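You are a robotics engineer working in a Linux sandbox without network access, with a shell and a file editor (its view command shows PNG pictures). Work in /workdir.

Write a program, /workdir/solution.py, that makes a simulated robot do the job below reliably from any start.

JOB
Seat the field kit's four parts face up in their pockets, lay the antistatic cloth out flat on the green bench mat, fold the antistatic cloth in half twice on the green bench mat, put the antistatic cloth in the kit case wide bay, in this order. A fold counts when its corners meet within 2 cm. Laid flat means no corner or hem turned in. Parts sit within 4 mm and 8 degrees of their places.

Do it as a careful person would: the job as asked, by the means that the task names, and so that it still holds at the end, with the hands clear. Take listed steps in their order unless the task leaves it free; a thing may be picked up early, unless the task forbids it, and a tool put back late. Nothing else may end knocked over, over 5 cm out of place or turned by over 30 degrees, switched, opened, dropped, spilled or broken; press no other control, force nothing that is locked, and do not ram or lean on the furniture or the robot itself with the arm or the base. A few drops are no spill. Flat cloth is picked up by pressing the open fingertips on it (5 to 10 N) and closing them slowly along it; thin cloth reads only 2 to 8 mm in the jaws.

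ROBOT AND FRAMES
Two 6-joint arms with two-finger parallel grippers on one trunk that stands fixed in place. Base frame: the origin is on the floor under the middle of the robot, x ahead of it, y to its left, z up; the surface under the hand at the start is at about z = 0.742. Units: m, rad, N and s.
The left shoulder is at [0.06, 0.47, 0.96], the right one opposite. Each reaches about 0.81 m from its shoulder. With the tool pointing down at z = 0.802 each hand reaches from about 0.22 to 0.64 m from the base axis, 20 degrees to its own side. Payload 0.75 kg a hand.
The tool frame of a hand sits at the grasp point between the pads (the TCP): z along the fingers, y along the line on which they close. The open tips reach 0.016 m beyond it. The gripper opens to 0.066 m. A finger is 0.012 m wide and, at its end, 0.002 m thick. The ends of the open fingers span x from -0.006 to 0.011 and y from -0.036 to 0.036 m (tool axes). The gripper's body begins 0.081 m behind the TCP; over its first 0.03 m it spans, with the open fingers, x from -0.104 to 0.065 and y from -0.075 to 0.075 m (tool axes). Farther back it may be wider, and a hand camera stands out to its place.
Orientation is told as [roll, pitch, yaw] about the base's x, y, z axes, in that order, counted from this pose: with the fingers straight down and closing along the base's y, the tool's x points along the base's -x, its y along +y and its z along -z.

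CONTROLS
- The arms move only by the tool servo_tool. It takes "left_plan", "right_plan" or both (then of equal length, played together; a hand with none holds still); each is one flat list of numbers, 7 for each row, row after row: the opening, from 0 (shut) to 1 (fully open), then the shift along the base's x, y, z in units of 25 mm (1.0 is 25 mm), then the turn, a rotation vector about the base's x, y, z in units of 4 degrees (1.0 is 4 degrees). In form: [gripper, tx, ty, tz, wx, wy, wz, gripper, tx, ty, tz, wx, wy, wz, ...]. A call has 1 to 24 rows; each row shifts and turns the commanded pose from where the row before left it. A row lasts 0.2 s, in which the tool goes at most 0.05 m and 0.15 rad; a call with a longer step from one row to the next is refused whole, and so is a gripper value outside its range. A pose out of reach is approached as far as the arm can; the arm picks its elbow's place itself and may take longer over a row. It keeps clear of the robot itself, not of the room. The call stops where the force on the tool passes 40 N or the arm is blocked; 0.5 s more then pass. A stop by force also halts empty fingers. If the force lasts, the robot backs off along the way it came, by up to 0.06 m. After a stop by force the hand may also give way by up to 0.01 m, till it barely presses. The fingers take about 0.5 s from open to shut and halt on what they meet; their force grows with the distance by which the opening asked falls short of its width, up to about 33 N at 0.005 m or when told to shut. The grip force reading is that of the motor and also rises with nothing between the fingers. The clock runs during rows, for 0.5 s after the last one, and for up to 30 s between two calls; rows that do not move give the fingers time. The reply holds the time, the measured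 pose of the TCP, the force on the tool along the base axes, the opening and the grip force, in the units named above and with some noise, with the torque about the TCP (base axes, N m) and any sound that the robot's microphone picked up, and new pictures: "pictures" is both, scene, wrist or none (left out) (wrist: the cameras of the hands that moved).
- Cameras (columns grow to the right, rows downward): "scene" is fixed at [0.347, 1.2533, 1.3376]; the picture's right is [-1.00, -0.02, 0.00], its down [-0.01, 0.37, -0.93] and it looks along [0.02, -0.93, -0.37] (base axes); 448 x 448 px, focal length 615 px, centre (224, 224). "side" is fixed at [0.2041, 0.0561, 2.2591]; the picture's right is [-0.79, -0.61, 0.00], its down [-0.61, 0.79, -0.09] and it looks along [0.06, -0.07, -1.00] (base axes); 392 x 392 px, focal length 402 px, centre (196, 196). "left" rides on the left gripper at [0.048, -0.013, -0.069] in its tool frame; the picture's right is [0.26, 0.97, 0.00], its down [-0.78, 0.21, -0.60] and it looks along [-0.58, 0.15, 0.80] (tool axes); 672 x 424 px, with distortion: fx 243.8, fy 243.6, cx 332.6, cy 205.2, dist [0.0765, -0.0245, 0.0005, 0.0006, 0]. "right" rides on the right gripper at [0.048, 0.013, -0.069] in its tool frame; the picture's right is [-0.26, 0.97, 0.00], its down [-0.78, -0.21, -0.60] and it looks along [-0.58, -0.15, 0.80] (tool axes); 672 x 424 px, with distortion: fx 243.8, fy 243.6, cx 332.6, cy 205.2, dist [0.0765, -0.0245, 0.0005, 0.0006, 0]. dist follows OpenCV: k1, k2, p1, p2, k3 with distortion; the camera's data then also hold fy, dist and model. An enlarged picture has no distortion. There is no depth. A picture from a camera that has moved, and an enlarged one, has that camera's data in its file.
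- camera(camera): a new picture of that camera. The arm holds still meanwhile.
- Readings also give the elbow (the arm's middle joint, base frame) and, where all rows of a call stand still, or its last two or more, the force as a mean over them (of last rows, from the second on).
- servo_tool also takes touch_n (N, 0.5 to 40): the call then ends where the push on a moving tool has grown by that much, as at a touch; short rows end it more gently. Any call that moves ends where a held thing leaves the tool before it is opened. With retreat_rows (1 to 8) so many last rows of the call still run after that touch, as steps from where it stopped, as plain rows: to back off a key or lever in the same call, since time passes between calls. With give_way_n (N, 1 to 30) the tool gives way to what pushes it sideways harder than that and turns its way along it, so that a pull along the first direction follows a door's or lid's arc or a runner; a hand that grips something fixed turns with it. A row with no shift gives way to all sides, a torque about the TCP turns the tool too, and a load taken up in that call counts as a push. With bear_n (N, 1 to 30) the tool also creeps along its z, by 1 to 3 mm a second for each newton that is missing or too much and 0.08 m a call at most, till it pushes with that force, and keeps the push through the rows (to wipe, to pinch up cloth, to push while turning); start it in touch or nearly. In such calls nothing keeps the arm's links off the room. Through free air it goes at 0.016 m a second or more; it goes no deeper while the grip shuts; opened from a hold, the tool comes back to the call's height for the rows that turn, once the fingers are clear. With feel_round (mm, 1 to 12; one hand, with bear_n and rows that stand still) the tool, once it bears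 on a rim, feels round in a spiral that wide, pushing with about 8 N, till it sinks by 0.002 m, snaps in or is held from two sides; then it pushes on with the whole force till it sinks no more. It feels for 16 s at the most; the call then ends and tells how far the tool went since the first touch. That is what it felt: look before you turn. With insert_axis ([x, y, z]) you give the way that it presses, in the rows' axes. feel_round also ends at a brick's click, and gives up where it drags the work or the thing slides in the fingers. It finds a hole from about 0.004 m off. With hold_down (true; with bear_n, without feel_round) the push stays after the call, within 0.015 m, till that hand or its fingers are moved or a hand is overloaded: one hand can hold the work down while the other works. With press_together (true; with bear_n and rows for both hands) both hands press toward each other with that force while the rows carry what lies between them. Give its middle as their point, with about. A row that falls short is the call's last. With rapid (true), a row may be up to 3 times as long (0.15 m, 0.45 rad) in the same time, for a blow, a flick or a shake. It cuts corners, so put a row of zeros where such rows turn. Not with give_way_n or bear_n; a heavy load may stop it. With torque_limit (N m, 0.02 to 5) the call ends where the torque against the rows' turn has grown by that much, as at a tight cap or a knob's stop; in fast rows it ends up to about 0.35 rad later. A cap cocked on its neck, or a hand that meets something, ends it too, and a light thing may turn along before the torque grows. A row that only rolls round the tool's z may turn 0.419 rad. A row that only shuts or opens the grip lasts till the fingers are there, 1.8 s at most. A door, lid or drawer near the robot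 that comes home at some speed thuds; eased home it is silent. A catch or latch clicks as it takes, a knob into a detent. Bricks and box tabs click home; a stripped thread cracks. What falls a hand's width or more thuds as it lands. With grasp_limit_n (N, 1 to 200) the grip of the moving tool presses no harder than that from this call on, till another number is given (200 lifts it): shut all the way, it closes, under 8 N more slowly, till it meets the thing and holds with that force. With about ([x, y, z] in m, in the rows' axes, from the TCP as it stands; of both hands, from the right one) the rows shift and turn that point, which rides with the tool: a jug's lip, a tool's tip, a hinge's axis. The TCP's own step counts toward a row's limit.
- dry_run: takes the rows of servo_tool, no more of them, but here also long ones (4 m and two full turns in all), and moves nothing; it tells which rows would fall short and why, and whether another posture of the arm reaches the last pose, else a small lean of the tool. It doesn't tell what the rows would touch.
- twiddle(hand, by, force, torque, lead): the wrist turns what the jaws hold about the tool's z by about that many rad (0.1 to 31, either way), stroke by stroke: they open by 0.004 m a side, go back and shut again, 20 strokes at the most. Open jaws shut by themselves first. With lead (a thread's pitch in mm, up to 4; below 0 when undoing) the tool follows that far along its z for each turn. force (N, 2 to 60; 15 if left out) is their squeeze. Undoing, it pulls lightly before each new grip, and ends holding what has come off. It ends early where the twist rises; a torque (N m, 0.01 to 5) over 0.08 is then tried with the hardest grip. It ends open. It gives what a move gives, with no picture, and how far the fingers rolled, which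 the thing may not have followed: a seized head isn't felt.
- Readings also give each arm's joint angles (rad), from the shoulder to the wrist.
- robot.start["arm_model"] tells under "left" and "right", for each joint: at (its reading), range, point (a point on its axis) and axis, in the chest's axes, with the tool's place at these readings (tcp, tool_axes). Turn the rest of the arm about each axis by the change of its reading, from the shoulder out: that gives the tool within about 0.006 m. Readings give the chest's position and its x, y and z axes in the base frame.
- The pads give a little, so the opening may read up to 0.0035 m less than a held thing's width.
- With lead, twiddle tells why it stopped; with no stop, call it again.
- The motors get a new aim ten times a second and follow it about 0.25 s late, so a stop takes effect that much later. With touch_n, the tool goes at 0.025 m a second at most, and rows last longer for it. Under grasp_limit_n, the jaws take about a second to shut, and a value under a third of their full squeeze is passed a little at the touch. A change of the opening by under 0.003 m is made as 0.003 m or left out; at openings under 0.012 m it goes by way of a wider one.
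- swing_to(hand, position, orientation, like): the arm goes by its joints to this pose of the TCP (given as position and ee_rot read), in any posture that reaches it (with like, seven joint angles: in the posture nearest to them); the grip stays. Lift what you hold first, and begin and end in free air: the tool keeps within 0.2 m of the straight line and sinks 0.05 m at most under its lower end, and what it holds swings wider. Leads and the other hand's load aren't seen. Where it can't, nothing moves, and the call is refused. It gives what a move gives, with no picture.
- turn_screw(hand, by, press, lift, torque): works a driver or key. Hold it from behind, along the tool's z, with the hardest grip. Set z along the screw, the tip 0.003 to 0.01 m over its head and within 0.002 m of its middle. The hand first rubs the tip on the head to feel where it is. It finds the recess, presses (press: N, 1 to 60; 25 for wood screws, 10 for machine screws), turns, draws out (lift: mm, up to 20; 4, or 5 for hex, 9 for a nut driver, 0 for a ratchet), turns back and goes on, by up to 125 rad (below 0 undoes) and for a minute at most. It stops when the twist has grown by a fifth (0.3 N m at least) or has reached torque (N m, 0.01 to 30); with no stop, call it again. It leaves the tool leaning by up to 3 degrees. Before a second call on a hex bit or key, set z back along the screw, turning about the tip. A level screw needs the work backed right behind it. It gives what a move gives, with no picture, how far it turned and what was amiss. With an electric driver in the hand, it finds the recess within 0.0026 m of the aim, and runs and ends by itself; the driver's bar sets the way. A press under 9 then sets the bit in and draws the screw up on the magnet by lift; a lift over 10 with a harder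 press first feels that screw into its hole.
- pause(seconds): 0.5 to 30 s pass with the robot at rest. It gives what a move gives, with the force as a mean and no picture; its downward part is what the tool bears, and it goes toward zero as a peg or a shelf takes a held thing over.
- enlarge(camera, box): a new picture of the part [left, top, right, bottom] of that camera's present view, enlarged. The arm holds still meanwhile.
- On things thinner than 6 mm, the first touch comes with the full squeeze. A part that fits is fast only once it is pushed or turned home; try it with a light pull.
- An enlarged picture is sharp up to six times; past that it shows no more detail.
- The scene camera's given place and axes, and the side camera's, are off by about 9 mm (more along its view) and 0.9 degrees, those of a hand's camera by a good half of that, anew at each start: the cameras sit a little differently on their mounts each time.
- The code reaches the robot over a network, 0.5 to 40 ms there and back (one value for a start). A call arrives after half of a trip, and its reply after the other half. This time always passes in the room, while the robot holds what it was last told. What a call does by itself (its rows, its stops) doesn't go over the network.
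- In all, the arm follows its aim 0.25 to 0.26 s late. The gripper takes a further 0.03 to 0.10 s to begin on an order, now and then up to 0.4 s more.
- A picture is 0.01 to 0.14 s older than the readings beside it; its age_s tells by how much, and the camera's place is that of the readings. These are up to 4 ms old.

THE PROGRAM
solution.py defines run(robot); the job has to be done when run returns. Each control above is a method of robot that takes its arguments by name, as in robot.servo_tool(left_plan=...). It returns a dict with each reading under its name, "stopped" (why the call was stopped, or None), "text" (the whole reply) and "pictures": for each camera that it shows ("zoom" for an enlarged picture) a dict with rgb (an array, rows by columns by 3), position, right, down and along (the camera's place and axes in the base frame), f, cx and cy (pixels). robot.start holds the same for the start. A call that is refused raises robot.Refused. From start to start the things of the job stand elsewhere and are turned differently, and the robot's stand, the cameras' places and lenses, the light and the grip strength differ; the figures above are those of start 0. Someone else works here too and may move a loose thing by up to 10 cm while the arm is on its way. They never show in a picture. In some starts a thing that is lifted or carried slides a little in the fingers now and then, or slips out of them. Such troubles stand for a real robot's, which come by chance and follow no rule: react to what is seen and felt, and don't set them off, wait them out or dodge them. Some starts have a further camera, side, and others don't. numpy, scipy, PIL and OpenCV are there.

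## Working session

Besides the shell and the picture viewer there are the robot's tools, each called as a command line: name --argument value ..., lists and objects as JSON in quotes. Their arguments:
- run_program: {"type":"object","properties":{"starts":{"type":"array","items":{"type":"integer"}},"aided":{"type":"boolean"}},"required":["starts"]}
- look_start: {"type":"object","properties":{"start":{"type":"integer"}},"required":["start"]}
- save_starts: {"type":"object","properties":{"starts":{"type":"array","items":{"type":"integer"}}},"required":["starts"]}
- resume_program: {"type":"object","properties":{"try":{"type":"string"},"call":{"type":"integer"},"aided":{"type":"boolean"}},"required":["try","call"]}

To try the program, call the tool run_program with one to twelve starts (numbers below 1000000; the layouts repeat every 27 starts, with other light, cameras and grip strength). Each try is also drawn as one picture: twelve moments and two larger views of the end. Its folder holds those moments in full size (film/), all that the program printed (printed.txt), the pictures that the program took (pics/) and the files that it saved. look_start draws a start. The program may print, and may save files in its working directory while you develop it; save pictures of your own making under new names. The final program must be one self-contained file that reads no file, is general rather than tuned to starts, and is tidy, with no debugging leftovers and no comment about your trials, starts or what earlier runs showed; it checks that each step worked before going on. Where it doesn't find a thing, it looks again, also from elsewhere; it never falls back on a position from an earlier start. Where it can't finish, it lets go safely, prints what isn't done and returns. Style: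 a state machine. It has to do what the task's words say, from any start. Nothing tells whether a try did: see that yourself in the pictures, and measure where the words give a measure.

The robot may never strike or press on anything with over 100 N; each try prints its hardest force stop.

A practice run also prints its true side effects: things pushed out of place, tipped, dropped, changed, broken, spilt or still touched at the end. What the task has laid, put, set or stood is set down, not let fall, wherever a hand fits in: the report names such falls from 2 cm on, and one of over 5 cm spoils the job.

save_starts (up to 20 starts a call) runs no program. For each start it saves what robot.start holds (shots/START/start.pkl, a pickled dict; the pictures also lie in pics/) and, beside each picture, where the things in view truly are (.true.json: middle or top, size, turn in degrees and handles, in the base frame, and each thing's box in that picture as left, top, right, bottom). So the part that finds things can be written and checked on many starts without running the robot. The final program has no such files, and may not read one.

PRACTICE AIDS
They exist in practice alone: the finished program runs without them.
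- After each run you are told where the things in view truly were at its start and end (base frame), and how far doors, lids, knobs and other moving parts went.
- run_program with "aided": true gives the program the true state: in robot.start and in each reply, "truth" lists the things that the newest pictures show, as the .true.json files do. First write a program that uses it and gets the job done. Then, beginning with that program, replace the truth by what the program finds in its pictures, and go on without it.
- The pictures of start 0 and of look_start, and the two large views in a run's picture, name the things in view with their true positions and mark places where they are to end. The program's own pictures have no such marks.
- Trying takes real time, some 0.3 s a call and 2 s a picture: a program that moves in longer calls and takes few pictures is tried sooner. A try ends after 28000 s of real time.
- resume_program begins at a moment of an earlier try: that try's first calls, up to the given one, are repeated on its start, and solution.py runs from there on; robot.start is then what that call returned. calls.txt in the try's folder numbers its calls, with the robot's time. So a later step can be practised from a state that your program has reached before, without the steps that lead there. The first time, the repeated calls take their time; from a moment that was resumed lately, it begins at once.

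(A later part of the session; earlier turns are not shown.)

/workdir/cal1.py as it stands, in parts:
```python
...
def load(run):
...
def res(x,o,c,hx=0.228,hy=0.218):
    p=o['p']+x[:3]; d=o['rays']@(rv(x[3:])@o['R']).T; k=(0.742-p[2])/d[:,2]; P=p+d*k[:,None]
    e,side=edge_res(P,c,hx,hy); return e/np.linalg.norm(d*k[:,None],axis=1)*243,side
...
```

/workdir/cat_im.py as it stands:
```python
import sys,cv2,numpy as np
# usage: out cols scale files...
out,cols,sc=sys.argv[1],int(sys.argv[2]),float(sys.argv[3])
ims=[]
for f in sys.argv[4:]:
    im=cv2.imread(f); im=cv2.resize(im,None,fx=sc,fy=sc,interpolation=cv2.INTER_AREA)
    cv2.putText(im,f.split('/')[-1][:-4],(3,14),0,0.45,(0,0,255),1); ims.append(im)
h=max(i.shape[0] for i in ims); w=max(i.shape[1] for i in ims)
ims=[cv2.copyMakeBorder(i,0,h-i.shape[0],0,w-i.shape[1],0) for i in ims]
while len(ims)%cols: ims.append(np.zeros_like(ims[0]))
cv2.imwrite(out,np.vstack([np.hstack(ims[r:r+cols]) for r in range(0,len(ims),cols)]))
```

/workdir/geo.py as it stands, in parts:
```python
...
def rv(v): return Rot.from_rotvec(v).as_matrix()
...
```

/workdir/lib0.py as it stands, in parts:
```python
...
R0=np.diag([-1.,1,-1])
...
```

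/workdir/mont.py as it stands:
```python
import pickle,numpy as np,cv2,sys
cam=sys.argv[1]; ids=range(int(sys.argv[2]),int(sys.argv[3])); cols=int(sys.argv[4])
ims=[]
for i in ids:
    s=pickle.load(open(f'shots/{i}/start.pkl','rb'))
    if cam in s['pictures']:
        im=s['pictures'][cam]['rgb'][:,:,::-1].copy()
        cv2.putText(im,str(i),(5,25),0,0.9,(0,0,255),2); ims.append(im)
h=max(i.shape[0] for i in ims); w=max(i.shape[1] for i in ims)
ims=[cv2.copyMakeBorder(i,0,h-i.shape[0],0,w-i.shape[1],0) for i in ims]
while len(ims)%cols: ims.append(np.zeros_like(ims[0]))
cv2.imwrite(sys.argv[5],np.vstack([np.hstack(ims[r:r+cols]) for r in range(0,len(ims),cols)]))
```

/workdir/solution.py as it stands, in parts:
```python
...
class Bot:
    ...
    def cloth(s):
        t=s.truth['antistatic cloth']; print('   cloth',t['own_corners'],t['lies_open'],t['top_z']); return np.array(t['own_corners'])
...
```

```bash
cd /workdir; cat > cal2.py <<'E'
from cal1 import *
D=pickle.load(open('cal.pkl','rb'))
J=[0,1,3,4,5,6]
def axes(model,q):
    Q=np.eye(3); t=np.zeros(3); A=[];O=[]
    for j in J:
        a=np.array(model['axis'][j]); a=a/np.linalg.norm(a); o=np.array(model['point'][j])
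        A.append(Q@a); O.append(Q@o+t+[0,0,0.96]); W=rv(a*(q[j]-model['at'][j])); t=t+Q@(o-W@o); Q=Q@W
    return np.array(A),np.array(O)
def prep(model,o):
    A,O=axes(model[o['h']],o['q']); o['A']=A;o['O']=O
    pts=[(O[1]+O[2])/2,(O[2]+O[4])/2,O[4]*0.55+o['tp']*0.45]; ms=[0.8,0.75,0.85]; first=[2,4,6]
    tau=np.zeros(6)
    for P,m,f in zip(pts,ms,first):
        for j in range(min(f,6)): tau[j]+=A[j]@np.cross(P-O[j],[0,0,-9.81*m])
    o['tau']=tau
    o['mot']=np.array([A[j]@(np.cross(o['tp']-O[j],o['F'])+o['T']) for j in range(6)])
def pose(x,o,mode):
    dq=x[:6].copy()
    if 'g' in mode: dq=dq+x[12:18]*o['tau']*0.003
    if 'b' in mode: dq=dq+x[18:24]*np.tanh(o['mot']/np.array([1,2,1,.1,.1,.05]))*0.003
    p=o['p']+o['tR']@x[6:9]; R=rv(o['tR']@x[9:12])@o['R']; t=o['tp']
    for j in range(5,-1,-1):
        W=rv(o['A'][j]*dq[j]); p=o['O'][j]+W@(p-o['O'][j]); t=o['O'][j]+W@(t-o['O'][j]); R=W@R
    if 'w' in mode: p=p+x[24:27]; t=t+x[24:27]
    return p,R,t
def allres(x,obs,c,mode):
    out=[]
    for o in obs:
        p,R,_=pose(x,o,mode); out.append(res(np.zeros(6),dict(p=p,R=R,rays=o['rays'][o['in']][::4]),c)[0])
    return out
if __name__=='__main__':
 np.set_printoptions(suppress=True,linewidth=160)
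 for s,(model,c,obs) in D.items():
  for h in ('right','left'):
    ob=[o for o in obs if o['h']==h and o['in'].mean()>0.85]
    for o in ob: prep(model,o)
    for mode in ('','g','gb'):
        sig=np.r_[[.08]*6,[.005]*3,[.01]*3,[3]*12,[.003]*3]
        x=least_squares(lambda x:np.r_[np.concatenate(allres(x,ob,c,mode)),3*x/sig],np.zeros(27),x_scale=sig,loss='soft_l1',f_scale=2).x
        r=np.concatenate(allres(x,ob,c,mode))
        print(s,h,len(ob),mode,'rms %.2f'%r.std(),'dq',np.degrees(x[:6]).round(1),'cam',(x[6:9]*1e3).round(1),np.degrees(x[9:12]).round(1),x[12:18].round(1) if 'g' in mode else '',x[18:24].round(1) if 'b' in mode else '')
E
time python3 cal2.py
```

```text
1 right 21  rms 0.74 dq [ 1.6  0.   0.4 -3.3 -2.7 -4.2] cam [-1.2 -1.6  1.1] [ 0.5 -0.4 -0.1]  
1 right 21 g rms 0.68 dq [ 1.8 -1.2  0.7 -3.4 -3.  -4.1] cam [-3.2 -1.4  3.1] [ 0.5 -0.1 -0.1] [-0.   0.5  0.6  2.6 -0.  -0. ] 
1 right 21 gb rms 0.66 dq [ 1.8 -1.3  0.8 -3.5 -2.9 -4. ] cam [-3.5 -1.5  3.7] [ 0.5 -0.1 -0.1] [ 0.   0.5  0.4  1.1 -0.2 -0. ] [-0.5 -0.1  0.1  0.3 -0.  -0. ]
1 left 14  rms 9.54 dq [ 0.1  0.1 -5.2 -0.8  6.9 -1.1] cam [-8.   2.2 18.4] [-0.5  0.7 -0. ]  
1 left 14 g rms 9.21 dq [ 0.4  4.7 -2.6 -1.   8.  -0.7] cam [0.2 4.2 9.4] [-0.3  0.1 -0.1] [ 0.  -1.2 -9.5  0.7 12.1  0. ] 
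1 left 14 gb rms 8.28 dq [ 0.2  5.4 -0.8  0.   8.7 -0.6] cam [-3.   4.  15.9] [-1.3  0.3 -0. ] [  0.   -1.9 -13.6   1.4  17.7   0. ] [ 1.9 -4.5  4.9  0.1 -1.7 -2.5]
2 right 19  rms 0.43 dq [ 0.4  0.2  0.2 -1.2 -0.6  0.4] cam [-5.6  1.8 -2.6] [-0.1  0.1 -0. ]  
2 right 19 g rms 0.36 dq [ 0.4  0.4 -0.8 -1.2 -0.6  0.4] cam [-5.3  1.8 -2.1] [-0.   0.1 -0. ] [-0.  -0.1  1.4  2.8 -2.8 -0. ] 
2 right 19 gb rms 0.34 dq [ 0.4  0.3 -0.6 -1.2 -0.5  0.4] cam [-5.4  1.8 -1.4] [-0.   0.1 -0. ] [-0.  -0.1  1.1  2.1 -2.6 -0. ] [ 0.1 -0.1  0.   0.3  0.1 -0.4]
2 left 12  rms 0.38 dq [ 0.2  0.1 -0.3 -0.  -0.4  1.2] cam [-8.5  1.6  3.6] [-0.   0.4 -0. ]  
2 left 12 g rms 0.35 dq [ 0.2  0.3 -0.2 -0.  -0.6  1.2] cam [-7.6  1.5  1.7] [-0.   0.3 -0. ] [-0.  -0.  -0.2 -0.4 -2.4  0. ] 
2 left 12 gb rms 0.33 dq [ 0.1  0.7 -0.5  0.  -0.3  1.2] cam [-7.4  1.8  1.8] [-0.   0.2 -0. ] [-0.  -0.2 -0.2 -0.1 -1.5  0. ] [ 0.5  0.2  0.1 -0.5 -0.2 -0.1]
3 right 21  rms 0.80 dq [-0.4  0.3  0.3  0.1  1.2 -1.3] cam [-19.   -2.4   4.8] [-0.1  0.5  0. ]  
3 right 21 g rms 0.51 dq [-0.5  2.3 -2.1  0.3  1.2 -1.4] cam [-15.5  -2.7   2.4] [0. 0. 0.] [-0.  -0.9  2.7  0.5 -7.  -0. ] 
3 right 21 gb rms 0.50 dq [-0.5  2.3 -1.6  0.3  1.4 -1.4] cam [-15.6  -2.7   3.1] [0. 0. 0.] [ 0.  -0.9  1.7  0.2 -6.2 -0. ] [ 0.   0.4 -0.   0.2  0.  -0.1]
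3 left 20  rms 12.63 dq [ -0.2  -3.9  12.6   3.7 -15.5   2. ] cam [-12.5 -12.  -38.7] [-0.5  2.5 -0. ]  
3 left 20 g rms 9.41 dq [ -0.6   3.7 -12.2   3.7 -11.    2.1] cam [ -6.5 -11.6 -15.8] [-0.3  1.1  0. ] [ 0.  -5.5 34.5 -2.2  0.7 -0. ] 
3 left 20 gb rms 7.02 dq [ -0.5   0.3 -14.1   3.9  -7.9   2.3] cam [-17.6  -4.2   8.6] [-0.4  1.6 -0. ] [ 0.  -4.9 36.4  0.5 10.4  0. ] [ 1.4 -8.6  9.4 -0.4 -0.   6.5]
16 right 20  rms 0.34 dq [ 0.8  0.   0.2 -1.8 -0.9 -1.6] cam [-5.2 -1.2 15.4] [ 0.  -0.2 -0. ]  
16 right 20 g rms 0.34 dq [ 0.8  0.1 -0.1 -1.8 -0.9 -1.6] cam [-5.1 -1.2 15.5] [ 0.  -0.3 -0. ] [ 0.  -0.   0.3  0.2 -0.3 -0. ] 
16 right 20 gb rms 0.32 dq [ 0.8  0.1 -0.  -1.8 -0.9 -1.6] cam [-5.2 -1.3 15.7] [-0.  -0.3 -0. ] [ 0.  -0.   0.2 -0.5 -0.2 -0. ] [ 0.1  0.1  0.1  0.1 -0.1  0.2]
16 left 13  rms 0.97 dq [ 1.5  0.8 -1.1 -3.4 -0.4 -2.3] cam [-0.4 -4.2  2.6] [-0.7 -0.3  0. ]  
16 left 13 g rms 0.70 dq [ 1.4  0.9 -0.7 -3.3 -1.  -2.2] cam [ 0.9 -4.7 -2.1] [-0.8 -0.3  0. ] [ -0.    0.1   0.    0.3 -11.9   0. ] 
16 left 13 gb rms 0.57 dq [ 1.5  0.6 -0.4 -3.5 -1.2 -2.2] cam [ 0.6 -3.9 -2.9] [-0.6 -0.2  0.1] [  0.    0.4  -0.3   0.9 -14.9   0. ] [ 0.   0.  -0.3  0.3 -0.  -1. ]
real	0m18.673s
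user	0m33.699s
sys	0m0.081s
```

```bash
cd /workdir; python3 cat_im.py v/a.png 4 0.7 $(ls runs/005_start3/pics/*zoom.png) $(ls runs/005_start16/pics/*zoom.png | sed -n '1p;4p;5p;8p')
```

```text
(no output)
```

View /workdir/v/a.png

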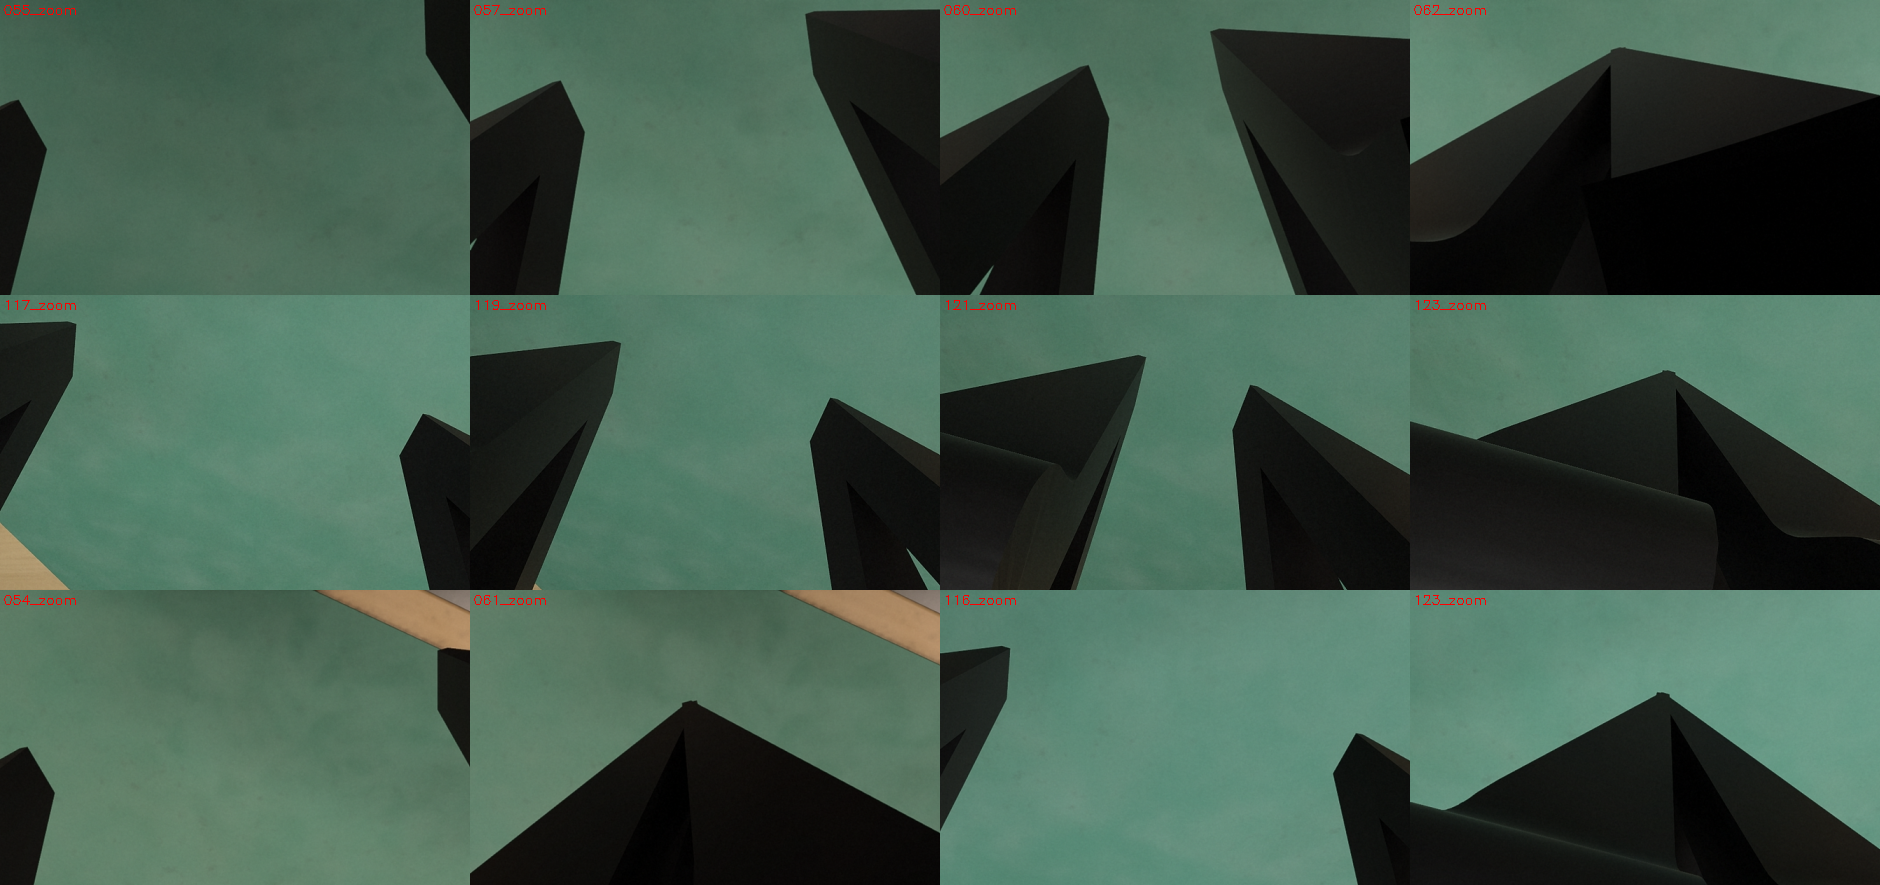

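```bash
cd /workdir; cat > hys.py <<'E'
from cal2 import *
np.set_printoptions(suppress=True,linewidth=170,precision=2)
def ik(model,p,R,q):
    q=q.copy()
    for _ in range(8):
        P,Q=fk(model,q); A,O=axes(model,q)
        Jm=np.vstack([np.cross(A,P-O).T,A.T]); q[J]+=np.linalg.solve(Jm,np.r_[p-P,Rot.from_matrix(R@Q.T).as_rotvec()])
    return q
for s in (1,3,16):
  L=pickle.load(open(f'runs/005_start{s}/log.pkl','rb')); st=L[0][2]
  for h in ('right','left'):
    m=st['arm_model'][h]
    cp=np.array(st[h+'_position']); cR=Rot.from_euler('xyz',st[h+'_ee_rot']).as_matrix()@R0; qp=np.array(st[h+'_joint angles']); rows=[]; fe=[]
    for name,kw,r in L[1:]:
        if name!='servo_tool' or h+'_plan' not in kw: continue
        for row in np.reshape(kw[h+'_plan'],(-1,7)): cp=cp+row[1:4]*0.025; cR=rv(row[4:]*np.radians(4))@cR
        q=np.array(r[h+'_joint angles']); p=np.array(r[h+'_position']); R=Rot.from_euler('xyz',r[h+'_ee_rot']).as_matrix()@R0
        fe.append(fk(m,q)[0]-p)
        qm=ik(m,p,R,q); qc=ik(m,cp,cR,q); A,O=axes(m,q)
        mot=[A[j]@(np.cross(p-O[j],r[h+'_force'])+r[h+'_ft_torque']) for j in range(6)]
        rows.append(np.r_[(qc-qm)[J]*1e3,np.sign(q-qp)[J]*(np.abs(q-qp)[J]>0.02),mot]); qp=q
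    a=np.array(rows); print(s,h,'fk err',np.abs(fe).max(0)*1e3)
    print('  +',np.array([[a[a[:,6+j]>0,j].mean(),a[a[:,6+j]>0,j].std()] for j in range(6)]).round(1).tolist())
    print('  -',np.array([[a[a[:,6+j]<0,j].mean(),a[a[:,6+j]<0,j].std()] for j in range(6)]).round(1).tolist())
    print('  K',np.array([np.r_[np.polyfit(a[:,12+j],a[:,j],1),np.std(a[:,j]-np.polyval(np.polyfit(a[:,12+j],a[:,j],1),a[:,12+j]))] for j in range(6)]).round(1).tolist())
E
python3 hys.py 2>&1 | grep -v -i warn
```

```text
1 right fk err [0.68 0.56 0.99]
  + [[-1.0, 5.0], [1.1, 11.4], [16.9, 13.4], [3.1, 11.2], [-11.4, 13.7], [-0.5, 7.1]]
  - [[4.8, 6.8], [-17.2, 11.0], [7.4, 20.5], [-16.0, 8.0], [-13.6, 15.2], [3.1, 7.8]]
  K [[-0.5, 1.5, 6.4], [-2.7, -2.4, 15.7], [-1.7, 9.5, 17.8], [-28.2, -10.3, 10.5], [0.3, -11.4, 14.5], [-19.8, 0.7, 7.1]]
1 left fk err [0.67 0.4  0.72]
  + [[-19.1, 16.6], [91.6, 77.1], [-72.2, 83.1], [2.6, 11.9], [54.8, 79.4], [14.5, 6.8]]
  - [[-16.5, 15.9], [25.2, 40.5], [-127.7, 153.3], [-17.5, 4.6], [25.7, 40.1], [0.9, 8.4]]
  K [[8.7, -19.1, 15.5], [-4.3, 66.6, 66.4], [-6.1, -104.1, 113.1], [-52.0, -7.7, 10.8], [6.2, 43.5, 57.4], [-20.3, 7.6, 9.7]]
3 right fk err [0.41 0.54 0.68]
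  + [[4.0, 7.1], [11.9, 9.3], [4.2, 16.1], [-5.1, 11.0], [-9.9, 11.0], [6.4, 9.0]]
  - [[9.0, 5.8], [-9.2, 8.8], [-14.7, 18.2], [-14.1, 6.3], [-13.6, 17.9], [9.8, 7.9]]
  K [[-3.9, 7.3, 6.5], [0.8, 2.6, 12.8], [-3.2, -0.7, 14.3], [-8.0, -10.5, 8.5], [1.9, -11.7, 15.2], [21.8, 8.8, 8.5]]
3 left fk err [0.63 0.53 0.78]
  + [[-9.9, 13.0], [927.8, 2337.3], [-229.5, 377.4], [-20.0, 8.2], [-267.0, 1291.8], [16.9, 19.7]]
  - [[1957.4, 6791.9], [30.9, 52.5], [-2670.8, 6857.4], [1387.7, 3993.5], [114.1, 187.0], [1569.9, 4945.6]]
  K [[4344.4, 1240.1, 4650.3], [233.7, 262.8, 1563.3], [46.5, -1145.4, 4267.8], [3008.3, 507.8, 2333.0], [29.2, -44.6, 798.8], [27603.0, 824.1, 3119.6]]
16 right fk err [0.64 0.67 0.86]
  + [[-2.8, 6.2], [4.9, 11.4], [9.6, 8.8], [3.5, 12.0], [-9.2, 7.8], [-0.2, 8.8]]
  - [[2.9, 5.1], [-10.9, 10.5], [-3.1, 17.2], [-15.9, 8.8], [-11.4, 15.9], [4.7, 5.7]]
  K [[-3.4, 0.9, 5.6], [-2.3, 1.2, 13.1], [-2.4, 4.8, 11.8], [-27.9, -9.8, 10.8], [1.6, -10.7, 11.9], [45.7, 2.3, 7.2]]
16 left fk err [0.45 0.54 0.63]
  + [[-3.0, 4.9], [52.4, 110.3], [-70.9, 70.7], [-10.3, 7.4], [11.8, 95.6], [6.0, 8.5]]
  - [[-0.1, 4.9], [5.6, 20.7], [-87.5, 246.7], [-20.7, 4.7], [45.0, 45.5], [-1.8, 8.4]]
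  K [[7.2, -0.8, 5.1], [1.2, 37.8, 80.2], [-5.9, -98.1, 163.6], [-23.9, -16.3, 6.4], [4.5, 46.1, 84.1], [-67.0, 1.8, 8.8]]
```

```bash
cd /workdir; python3 mont.py left 0 20 4 v/l.png; python3 -c "
import cv2
im=cv2.imread('v/l.png'); cv2.imwrite('v/l.png',cv2.resize(im,None,fx=0.6,fy=0.6,interpolation=cv2.INTER_AREA))"
cat > col.py <<'E'
import json,pickle,numpy as np,cv2
from collections import defaultdict
from geo import *
S=defaultdict(list)
for i in range(40):
    s=pickle.load(open(f'shots/{i}/start.pkl','rb'))
    for c in ('left','right'):
        th={t['name']:t for t in json.load(open(f'shots/{i}/pics/000_{c}.true.json'))['things']}
        rgb=cv2.GaussianBlur(s['pictures'][c]['rgb'],(0,0),1).astype(float)+2; hsv=cv2.cvtColor((rgb/257).astype(np.float32),cv2.COLOR_RGB2HSV)
        H,Sa,V=hsv[...,0],hsv[...,1],hsv[...,2]
        def add(n,m):
            if m.sum()>60: S[n].append(np.r_[np.median(np.log(rgb[m][:,0]/rgb[m][:,1])),np.median(np.log(rgb[m][:,2]/rgb[m][:,1])),np.median((H[m]+60)%360-60),np.median(Sa[m]),np.median(V[m])])
        add('mat',(H>100)&(H<190)&(Sa>0.15)&(V>0.25)); add('wood',(H>20)&(H<65)&(Sa>0.15)&(V>0.35)); add('fing',V<0.15)
        for n,(a,b) in {'strap tester':(195,250),'earthing block':(35,75),'fuse pack':(-25,15),'cord reel':(100,170),'antistatic cloth':(-60,10)}.items():
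            if n in th:
                l,t,r,bb=th[n]['box']; m=np.zeros(H.shape,bool); m[max(t,0):bb,max(l,0):r]=1; h=(H+60)%360-60
                add(n,m&(h>a)&(h<b)&(Sa>(0.2 if 'cloth' in n else 0.58))&(V>0.2))
np.set_printoptions(precision=2,suppress=True)
for n,a in S.items(): a=np.array(a); print(n.ljust(17),len(a),'min',a.min(0),'med',np.median(a,0),'max',a.max(0))
E
python3 col.py
```

```text
Traceback (most recent call last):
  File "/workdir/col.py", line 16, in <module>
    l,t,r,bb=th[n]['box']; m=np.zeros(H.shape,bool); m[max(t,0):bb,max(l,0):r]=1; h=(H+60)%360-60
             ~~~~~^^^^^^^
KeyError: 'box'
```

View /workdir/v/l.png

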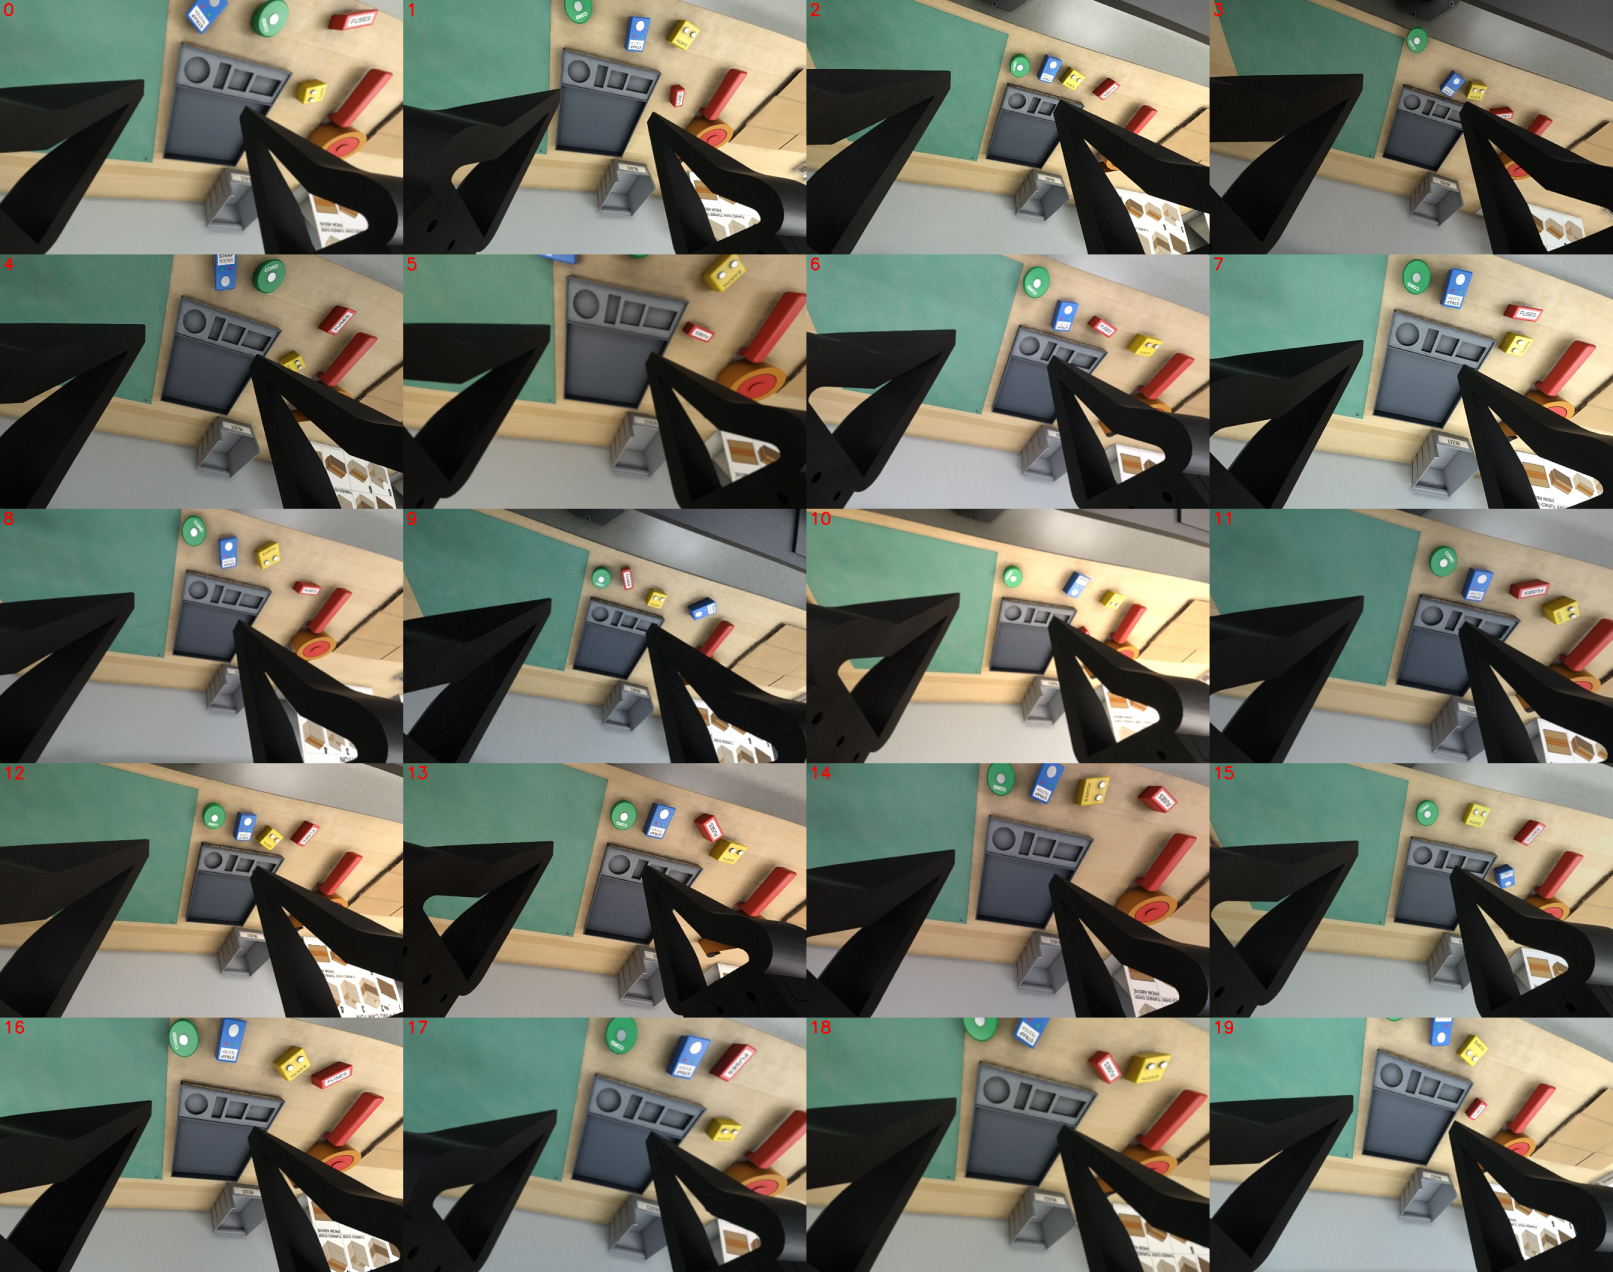

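```bash
cd /workdir; sed -i "s/if n in th:/if n in th and 'box' in th[n]:/" col.py; python3 col.py; python3 -c "
import pickle
for i in range(0,40,4):
    s=pickle.load(open(f'shots/{i}/start.pkl','rb')); p=s['pictures']['left']; q=s['pictures']['right']; print(p['rgb'].shape,p['f'],p['cx'],p['cy'],p['dist'],q['f'],s['left_finger_gap'])
"
```

```text
mat               80 min [ -0.48  -0.23 132.41   0.23   0.44] med [ -0.38  -0.14 154.37   0.32   0.55] max [ -0.27  -0.02 177.45   0.38   0.69]
wood              80 min [ 0.04 -0.39 30.51  0.2   0.57] med [ 0.13 -0.26 38.28  0.33  0.71] max [ 0.22 -0.17 48.84  0.44  0.96]
fing              80 min [-0.13 -0.18 20.    0.05  0.06] med [-0.03 -0.07 80.    0.1   0.09] max [  0.12   0.12 210.     0.24   0.12]
strap tester      49 min [ -1.14   0.42 211.3    0.6    0.25] med [ -0.52   0.48 215.84   0.63   0.65] max [ -0.44   0.65 220.     0.82   0.95]
earthing block    41 min [ 0.1  -1.82 39.63  0.64  0.32] med [ 0.19 -1.3  46.    0.78  0.48] max [ 0.35 -0.88 51.79  0.88  0.82]
fuse pack         39 min [ 0.84 -0.46  3.75  0.64  0.24] med [ 1.11 -0.33  6.78  0.76  0.41] max [ 1.43 -0.17  8.7   0.84  0.67]
cord reel         43 min [ -1.3   -0.78 128.28   0.59   0.27] med [ -0.97  -0.6  140.     0.62   0.4 ] max [ -0.9   -0.38 150.     0.73   0.7 ]
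antistatic cloth  41 min [  0.34   0.02 -36.28   0.29   0.51] med [  0.44   0.11 -13.33   0.36   0.6 ] max [ 0.54  0.24 -2.75  0.42  0.79]
(424, 672, 3) 243.8 332.6 205.2 [ 0.0765 -0.0245  0.0005  0.0006  0.    ] 243.8 0.0661
(424, 672, 3) 243.8 332.6 205.2 [ 0.0765 -0.0245  0.0005  0.0006  0.    ] 243.8 0.066
(424, 672, 3) 243.8 332.6 205.2 [ 0.0765 -0.0245  0.0005  0.0006  0.    ] 243.8 0.066
(424, 672, 3) 243.8 332.6 205.2 [ 0.0765 -0.0245  0.0005  0.0006  0.    ] 243.8 0.066
(424, 672, 3) 243.8 332.6 205.2 [ 0.0765 -0.0245  0.0005  0.0006  0.    ] 243.8 0.066
(424, 672, 3) 243.8 332.6 205.2 [ 0.0765 -0.0245  0.0005  0.0006  0.    ] 243.8 0.0659
(424, 672, 3) 243.8 332.6 205.2 [ 0.0765 -0.0245  0.0005  0.0006  0.    ] 243.8 0.0661
(424, 672, 3) 243.8 332.6 205.2 [ 0.0765 -0.0245  0.0005  0.0006  0.    ] 243.8 0.0661
(424, 672, 3) 243.8 332.6 205.2 [ 0.0765 -0.0245  0.0005  0.0006  0.    ] 243.8 0.0661
(424, 672, 3) 243.8 332.6 205.2 [ 0.0765 -0.0245  0.0005  0.0006  0.    ] 243.8 0.066
```

```bash
cd /workdir
mkdir -p src; cat > src/10_geometry.py <<'E'
import itertools

import cv2
import numpy as np
from scipy.ndimage import map_coordinates
from scipy.optimize import least_squares
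from scipy.spatial.transform import Rotation

UP = np.array([0.0, 0.0, 1.0])
TOOL_DOWN = np.diag([-1.0, 1.0, -1.0])
TIP_LENGTH = 0.016
FULL_OPENING = 0.066


class Trouble(Exception):
    """A step went wrong; the state machine decides how to go on."""


# ---------------------------------------------------------------- geometry

def unit(v):
    return np.asarray(v, float) / (np.linalg.norm(v) + 1e-12)


def wrap(angle, period=2 * np.pi):
    return (angle + period / 2) % period - period / 2


def heading(v):
    return float(np.arctan2(v[1], v[0]))


def direction(angle):
    return np.array([np.cos(angle), np.sin(angle)])


def at(xy, z):
    return np.array([xy[0], xy[1], z], float)


def turn(vector):
    return cv2.Rodrigues(np.asarray(vector, float).reshape(3, 1))[0]


def turn_vector(matrix):
    return Rotation.from_matrix(matrix).as_rotvec()


def about(axis, angle):
    return turn(np.eye(3)[axis] * angle)


def tool_axes(yaw, tilt=0.0):
    """Fingers down, facing along yaw, leaning forward by tilt."""
    return about(2, yaw) @ about(1, -tilt) @ TOOL_DOWN


class Frame:
    """Place and turn of a thing that lies on the bench."""

    def __init__(self, x, y, yaw):
        self.centre, self.yaw = np.array([x, y], float), float(yaw)
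        self.axes = about(2, self.yaw)[:2, :2]

    def to_base(self, points):
        points = np.array(points, float)
        points[..., :2] = points[..., :2] @ self.axes.T + self.centre
        return points

    def to_local(self, points):
        points = np.array(points, float)
        points[..., :2] = (points[..., :2] - self.centre) @ self.axes
        return points

    def numbers(self):
        return np.r_[self.centre, self.yaw]


class Kinematics:
    """One arm, elbow up. Joints: azimuth, elevation, elbow bend, forearm roll, wrist bend, tool roll."""

    FLANGE = np.array([[0.0, 0.0, 1.0], [0.0, 1.0, 0.0], [-1.0, 0.0, 0.0]])
    LOWEST = np.array([-2.9, 0.19, 0.2, -1.4, 0.12, -2.85])
    HIGHEST = np.array([2.9, 2.6, 2.75, 1.4, 2.1, 2.85])

    def __init__(self, model, chest):
        shoulder, elbow, wrist = np.array(model["point"])[[1, 3, 5]]
        self.shoulder = shoulder + chest
        self.upper = np.linalg.norm(elbow - shoulder)
        self.fore = np.linalg.norm(wrist - elbow)
        self.hand = np.linalg.norm(model["tcp"] - wrist)

    def forward(self, q):
        upper = about(2, q[0]) @ about(1, -q[1])
        fore = upper @ about(1, q[2])
        axes = fore @ about(0, q[3]) @ about(1, q[4]) @ about(0, q[5]) @ self.FLANGE
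        return self.shoulder + self.upper * upper[:, 0] + self.fore * fore[:, 0] + self.hand * axes[:, 2], axes

    def inverse(self, position, axes):
        reach = position - self.hand * axes[:, 2] - self.shoulder
        cosine = (reach @ reach - self.upper ** 2 - self.fore ** 2) / (2 * self.upper * self.fore)
        bend = np.arccos(np.clip(cosine, -1, 1))
        elevation = (np.arctan2(reach[2], np.hypot(*reach[:2]))
                     + np.arctan2(self.fore * np.sin(bend), self.upper + self.fore * np.cos(bend)))
        azimuth = heading(reach)
        m = (about(2, azimuth) @ about(1, bend - elevation)).T @ axes @ self.FLANGE.T
        return np.array([azimuth, elevation, bend, np.arctan2(m[1, 0], -m[2, 0]),
                         np.arccos(np.clip(m[0, 0], -1, 1)), np.arctan2(m[0, 1], m[0, 2])])

    def allows(self, q):
        return bool(np.all(q > self.LOWEST) and np.all(q < self.HIGHEST))
E
cat > src/dev_log.py <<'E'


import pickle, time
class Logged:
    def __init__(s,robot):
        s.robot=robot; s.start=robot.start; s.Refused=robot.Refused; s.log=[('start',{},robot.start,None)]; s.truth={}; s.f=open('log.txt','w'); s.upd(robot.start); s.t=0; s.t0=time.time()
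    def upd(s,r):
        for t in r.get('truth',[]) or []: s.truth[t['name']]=t
    def __getattr__(s,name):
        def f(**kw):
            r=getattr(s.robot,name)(**kw); s.upd(r); s.t=r.get('time',s.t)
            s.log.append((name,kw,r,None))
            if r['stopped'] and 'as much as was asked' not in r['stopped']: s.say('STOP',r['stopped'][:200])
            return r
        return f
    def say(s,*a):
        with np.printoptions(precision=4,suppress=True,linewidth=200): print(len(s.log)-1,'t%.0f'%s.t,*[round(x,4) if isinstance(x,float) else x for x in a],file=s.f,flush=True)
    def save(s,extra=None):
        s.say('real',time.time()-s.t0)
        out=[]
        for n,kw,r,_ in s.log:
            r=dict(r); r['pictures']={c:dict(p,rgb=cv2.imencode('.jpg',p['rgb'],[1,97,cv2.IMWRITE_JPEG_SAMPLING_FACTOR,cv2.IMWRITE_JPEG_SAMPLING_FACTOR_444])[1]) for c,p in (r.get('pictures') or {}).items()}; out.append((n,kw,r))
        pickle.dump((out,extra),open('log.pkl','wb'))
E
cat > e3.py <<'E'
def run(robot):
    robot=Logged(robot); st=robot.start; rng=np.random.default_rng(2)
    K={h:Kinematics(st['arm_model'][h],np.array([0,0,0.96])) for h in ('left','right')}
    def pose(r,h): return np.array(r[h+'_position']),Rotation.from_euler('xyz',r[h+'_ee_rot']).as_matrix()@TOOL_DOWN
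    cmd={h:pose(st,h) for h in K}; rec=[]
    def go(goal,n,hold=0):
        plans={}
        for h,(p,R) in goal.items():
            d=(p-cmd[h][0])/n; w=turn_vector(R@cmd[h][1].T)/n; plans[h+'_plan']=[float(x) for x in np.r_[1,d/0.025,w/np.radians(4)]]*n+[1,0,0,0,0,0,0]*hold; cmd[h]=(p,R)
        r=robot.servo_tool(**plans)
        for h in goal: rec.append((h,K[h].inverse(*cmd[h]),K[h].inverse(*pose(r,h)),r[h+'_force'],r[h+'_ft_torque'],r[h+'_joint angles']))
    for x,z in ((0.35,0.86),(0.55,0.95)):
        go({'left':(np.array([x,0.35,z]),tool_axes(0)),'right':(np.array([x,-0.35,z]),tool_axes(0))},12)
        q0={h:K[h].inverse(*cmd[h]) for h in K}
        for s in [1,1,1,1,1,0,0,-1,-1,-1,-1,-1,-1,-1,-1,0,0,1,1,1,1,1,8,0,-8,0]:
            for h in K: q0[h]=q0[h]+s*0.008*np.array([1,1,1,1,1,1])
            go({h:K[h].forward(q0[h]) for h in K},1 if abs(s)<2 else 2)
    robot.save(rec)
E
cat src/10_geometry.py src/dev_log.py e3.py > solution.py
```

```text
(no output)
```

run_program --starts '[4,5]'

```text
start 4: the program ran to its end; ended at 46 s after 54 calls; force stops 0; side effects: none; picture: runs/006_start4/film.png
truly, at the start (base frame, m): strap tester middle [0.316, 0.225, 0.757], turned 111.0 degrees; earthing block middle [0.443, 0.462, 0.759], turned -124.0 degrees; fuse pack middle [0.331, 0.481, 0.757], turned 179.0 degrees; cord reel middle [0.303, 0.305, 0.756], turned 123.0 degrees; antistatic cloth middle [0.511, -0.452, 0.757], its own corners [[0.38, -0.437, 0.741], [0.513, -0.388, 0.741], [0.569, -0.545, 0.741], [0.492, -0.563, 0.741]], 27% lying open; green bench mat top [0.5, -0.09, 0.742], turned -90.0 degrees; kit case wide bay top [0.565, 0.272, 0.744], turned -90.0 degrees; kit case middle [0.528, 0.272, 0.753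], turned -180.0 degrees
truly, at the end (base frame, m): strap tester middle [0.316, 0.225, 0.757], turned 111.0 degrees; earthing block middle [0.443, 0.462, 0.759], turned -124.0 degrees; fuse pack middle [0.331, 0.481, 0.757], turned 179.0 degrees; cord reel middle [0.303, 0.305, 0.756], turned 123.0 degrees; antistatic cloth middle [0.511, -0.452, 0.757], its own corners [[0.38, -0.437, 0.741], [0.513, -0.388, 0.741], [0.569, -0.545, 0.741], [0.492, -0.563, 0.741]], 27% lying open; green bench mat top [0.5, -0.09, 0.742], turned -90.0 degrees; kit case wide bay top [0.565, 0.272, 0.744], turned -90.0 degrees; kit case middle [0.528, 0.272, 0.753], turned -180.0 degrees; red tape gun middle [0.484, 0.595, 0.769], turned 8.0 degrees; reject bin middle [0.825, 0.43, 0.79], turned -93.0 degrees
truly, parts that move: shipping carton right bottom flap turns from 90 (shut) to 0 (open) degrees: -0 at the start, -0 to -0 on the way, -0 at the end; shipping carton right wall turns from 90 (shut) to 0 (open) degrees: 2 at the start, 2 to 2 on the way, 2 at the end; shipping carton right top flap turns from 90 (shut) to 0 (open) degrees: -0 at the start, -0 to -0 on the way, -0 at the end

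start 5: the program ran to its end; ended at 46 s after 54 calls; force stops 0; side effects: none; picture: runs/006_start5/film.png
truly, at the start (base frame, m): strap tester middle [0.343, 0.145, 0.758], turned -180.0 degrees; earthing block middle [0.331, 0.42, 0.759], turned -29.0 degrees; fuse pack middle [0.429, 0.436, 0.757], turned -100.0 degrees; cord reel middle [0.311, 0.27, 0.756], turned 82.0 degrees; antistatic cloth middle [0.457, -0.467, 0.759], its own corners [[0.35, -0.495, 0.741], [0.424, -0.414, 0.741], [0.533, -0.535, 0.741], [0.507, -0.593, 0.741]], 26% lying open; green bench mat top [0.501, -0.09, 0.742], turned -90.0 degrees; kit case wide bay top [0.565, 0.272, 0.744], turned -90.0 degrees; kit case middle [0.528, 0.272, 0.753], turned -180.0 degrees
truly, at the end (base frame, m): strap tester middle [0.343, 0.145, 0.758], turned -180.0 degrees; earthing block middle [0.331, 0.42, 0.759], turned -29.0 degrees; fuse pack middle [0.429, 0.436, 0.757], turned -100.0 degrees; cord reel middle [0.311, 0.27, 0.756], turned 82.0 degrees; antistatic cloth middle [0.457, -0.467, 0.759], its own corners [[0.35, -0.495, 0.741], [0.424, -0.414, 0.741], [0.533, -0.535, 0.741], [0.507, -0.593, 0.741]], 26% lying open; green bench mat top [0.501, -0.09, 0.742], turned -90.0 degrees; kit case wide bay top [0.565, 0.272, 0.744], turned -90.0 degrees; kit case middle [0.528, 0.272, 0.753], turned -180.0 degrees; red tape gun middle [0.484, 0.595, 0.769], turned 8.0 degrees; reject bin middle [0.825, 0.43, 0.79], turned -93.0 degrees
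truly, parts that move: shipping carton right wall turns from 90 (shut) to 0 (open) degrees: 2 at the start, 2 to 2 on the way, 2 at the end; shipping carton right top flap turns from 90 (shut) to 0 (open) degrees: -0 at the start, -0 to -0 on the way, -0 at the end
```

```bash
cd /workdir; cat > hys.py <<'E'
import pickle,numpy as np,glob
np.set_printoptions(suppress=True,linewidth=170,precision=0)
for f in sorted(glob.glob('runs/006*/log.pkl'))[:1]:
    L,rec=pickle.load(open(f,'rb'))
    a=[r for r in rec if r[0]=='left']; b=[r for r in rec if r[0]=='right']
    for i,(r,s) in enumerate(zip(a,b)):
        print(i,((r[1]-a[0 if i<27 else 27][1])*1e3)[:1],(r[1]-r[2])*1e3,(s[1]-s[2])*1e3)
E
python3 hys.py
```

```text
0 [0.] [  5. -15.   0.   5.  -6.  -0.] [-5. -4. -3. -4. -7. -5.]
1 [8.] [ 1. -7.  0. 14.  3. -3.] [-2.  0. -1. -4.  1.  3.]
2 [16.] [ 1. -3. -3. 13. -2. -4.] [ 3. -5. -4. -9.  1. 12.]
3 [24.] [ 1. -4. -1. 11.  1. -3.] [ 7. -5. -6. -8.  4. 10.]
4 [32.] [ 7. -5. -0.  9.  1.  2.] [ 5. -7. -5. -8.  3. 14.]
5 [40.] [ 2. -5. -4. 16.  3. -2.] [ 2. -8. -5. -3. -1.  1.]
6 [40.] [ 2. -5. -5. 16.  3. -2.] [ 1. -8. -6. -7. -1.  2.]
7 [40.] [ 2. -5. -5. 16.  3. -2.] [ 1. -9. -7. -7. -1.  2.]
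8 [32.] [  1. -15. -14.   8.  -6.  -2.] [  0. -18. -15. -14.  -8.  11.]
9 [24.] [ -3. -18.  -9.   6. -13.  -8.] [ -5. -22. -13. -10.  -5.   3.]
10 [16.] [ -4. -20. -15.   3.  -8.  -5.] [ -1. -23. -10. -15. -12.   5.]
11 [8.] [ -1. -22. -17.   1.  -8.  -7.] [ -4. -25. -14. -10. -10.   2.]
12 [0.] [ -3. -20. -16.  -1.  -7.  -6.] [ -3. -26. -14.  -9. -11.   7.]
13 [-8.] [ -5. -22. -18.   8.  -4.  -6.] [ -1. -22.  -6. -13. -19.   7.]
14 [-16.] [ -5. -22. -19.   6.  -5. -12.] [  1. -24. -14. -17.  -8.  16.]
15 [-24.] [  0. -19. -15.   1.  -6.  -2.] [ -1. -23. -15. -15.  -7.  10.]
16 [-24.] [  1. -20. -16.  -0.  -4.  -1.] [ -1. -22. -14. -15.  -7.  10.]
17 [-24.] [  1. -20. -15.  -0.  -5.  -1.] [ -2. -23. -15. -12.  -6.   9.]
18 [-16.] [  1. -11.  -7.   9.   2.   0.] [  2. -14.  -5.  -9.  -2.  11.]
19 [-8.] [ 2. -3. -2.  7.  5.  1.] [ 7. -6.  1. -9. -3. 10.]
20 [0.] [ -2.   1.  -1.  14.   4. -11.] [ 8. -2. -2. -7. -5. 14.]
21 [8.] [ 0.  2. -2. 11.  5. -2.] [ 9. -3. -1. -8. -1. 12.]
22 [16.] [-2.  7.  4. 10.  0. -4.] [ 5. -4. -5. -4.  5.  9.]
23 [80.] [-1.  6.  7. 15.  4. -8.] [ 8. -5.  1. -1.  1. 12.]
24 [80.] [-2.  5.  4. 15.  2. -9.] [ 7. -6. -1. -0. -0.  8.]
25 [16.] [ -3. -16.  -9.   3. -10.  -9.] [  5. -22. -15. -12.  -5.  12.]
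26 [16.] [ -3. -16.  -8.   3. -10.  -7.] [  5. -20. -14. -12.  -5.  15.]
27 [0.] [  0. -10. -18.   3.   3.   1.] [  2. -20. -35. -14.  18.  -1.]
28 [8.] [-3. -1. -7. 12.  8. -0.] [  9.  -9. -17.  -9.   6.   7.]
29 [16.] [-2.  8. -6. 12.  8.  4.] [ 5. -1. -9. -9.  5.  6.]
30 [24.] [ -0.  15. -10.  15.  12.  -1.] [ 5.  9.  3. -9.  0.  6.]
31 [32.] [ -2.  14. -12.  15.  13.  -0.] [ 5. 16. -1. -9.  7.  7.]
32 [40.] [ -2.  16. -12.  15.  13.   2.] [ 3. 22. -1. -7.  3.  6.]
33 [40.] [ -2.  15. -14.  13.  13.   3.] [ 4. 23.  0. -8.  1.  5.]
34 [40.] [ -2.  14. -14.  13.  13.   2.] [ 4. 22.  1. -8.  1.  5.]
35 [32.] [ -5.   8. -19.   7.   8.  -2.] [ -4.  12. -10.  -8.  -0.  -1.]
36 [24.] [ -6.  -2. -20.   8.   3.  -7.] [  1.   5. -15. -15.  -0.   1.]
37 [16.] [ -6.  -6. -15.   7.  -1.  -8.] [ -0.  -4.  -6. -13.  -8.   0.]
38 [8.] [ -6. -10. -20.   7.   7.  -9.] [ -2.  -7.  -9. -10.  -4.  -2.]
39 [0.] [ -5. -10. -21.   6.   2. -10.] [  2.  -5.  -9. -14.  -5.   2.]
40 [-8.] [ -6. -12. -26.   6.   8.  -4.] [ -2.  -7.  -7. -12.  -3.   5.]
41 [-16.] [ -5.  -8. -20.   4.   3.  -5.] [ -2.  -6.  -7. -16.  -8.   5.]
42 [-24.] [ -6. -10. -20.   4.   3.  -8.] [ -1. -12. -16. -17.   0.   5.]
43 [-24.] [ -5. -10. -20.   4.   3.  -7.] [ -1. -12. -16. -17.   0.   5.]
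44 [-24.] [ -5.  -9. -19.   4.   3.  -7.] [ -1. -11. -15. -17.  -0.   5.]
45 [-16.] [ -1.  -1. -17.  12.  12.  -4.] [ 6. -2. -4. -9. -1. 12.]
46 [-8.] [  1.   7. -13.  11.  17.   1.] [  5.   6.  -3. -11.   4.  12.]
47 [0.] [ 1. 14. -9. 10. 15.  2.] [  5.  14.  -2. -12.  -3.  11.]
48 [8.] [-1. 20. -8. 12.  5.  3.] [ 4. 21.  3. -7. -4. 10.]
49 [16.] [ -2.  13. -12.  12.   6.  -5.] [ 6. 21.  4. -6.  3. 12.]
50 [80.] [-5. 22. -1. 12.  7. -4.] [-0. 21.  8. -6. -3.  1.]
51 [80.] [-5. 20. -3. 12.  8. -4.] [-0. 19.  7. -6. -2.  1.]
52 [16.] [ -8.  -9. -19.   7.   2. -10.] [  1. -10. -15. -15.  -5.   4.]
53 [16.] [ -9.  -9. -19.   9.   3. -10.] [  1.  -8. -13. -15.  -5.   4.]
```

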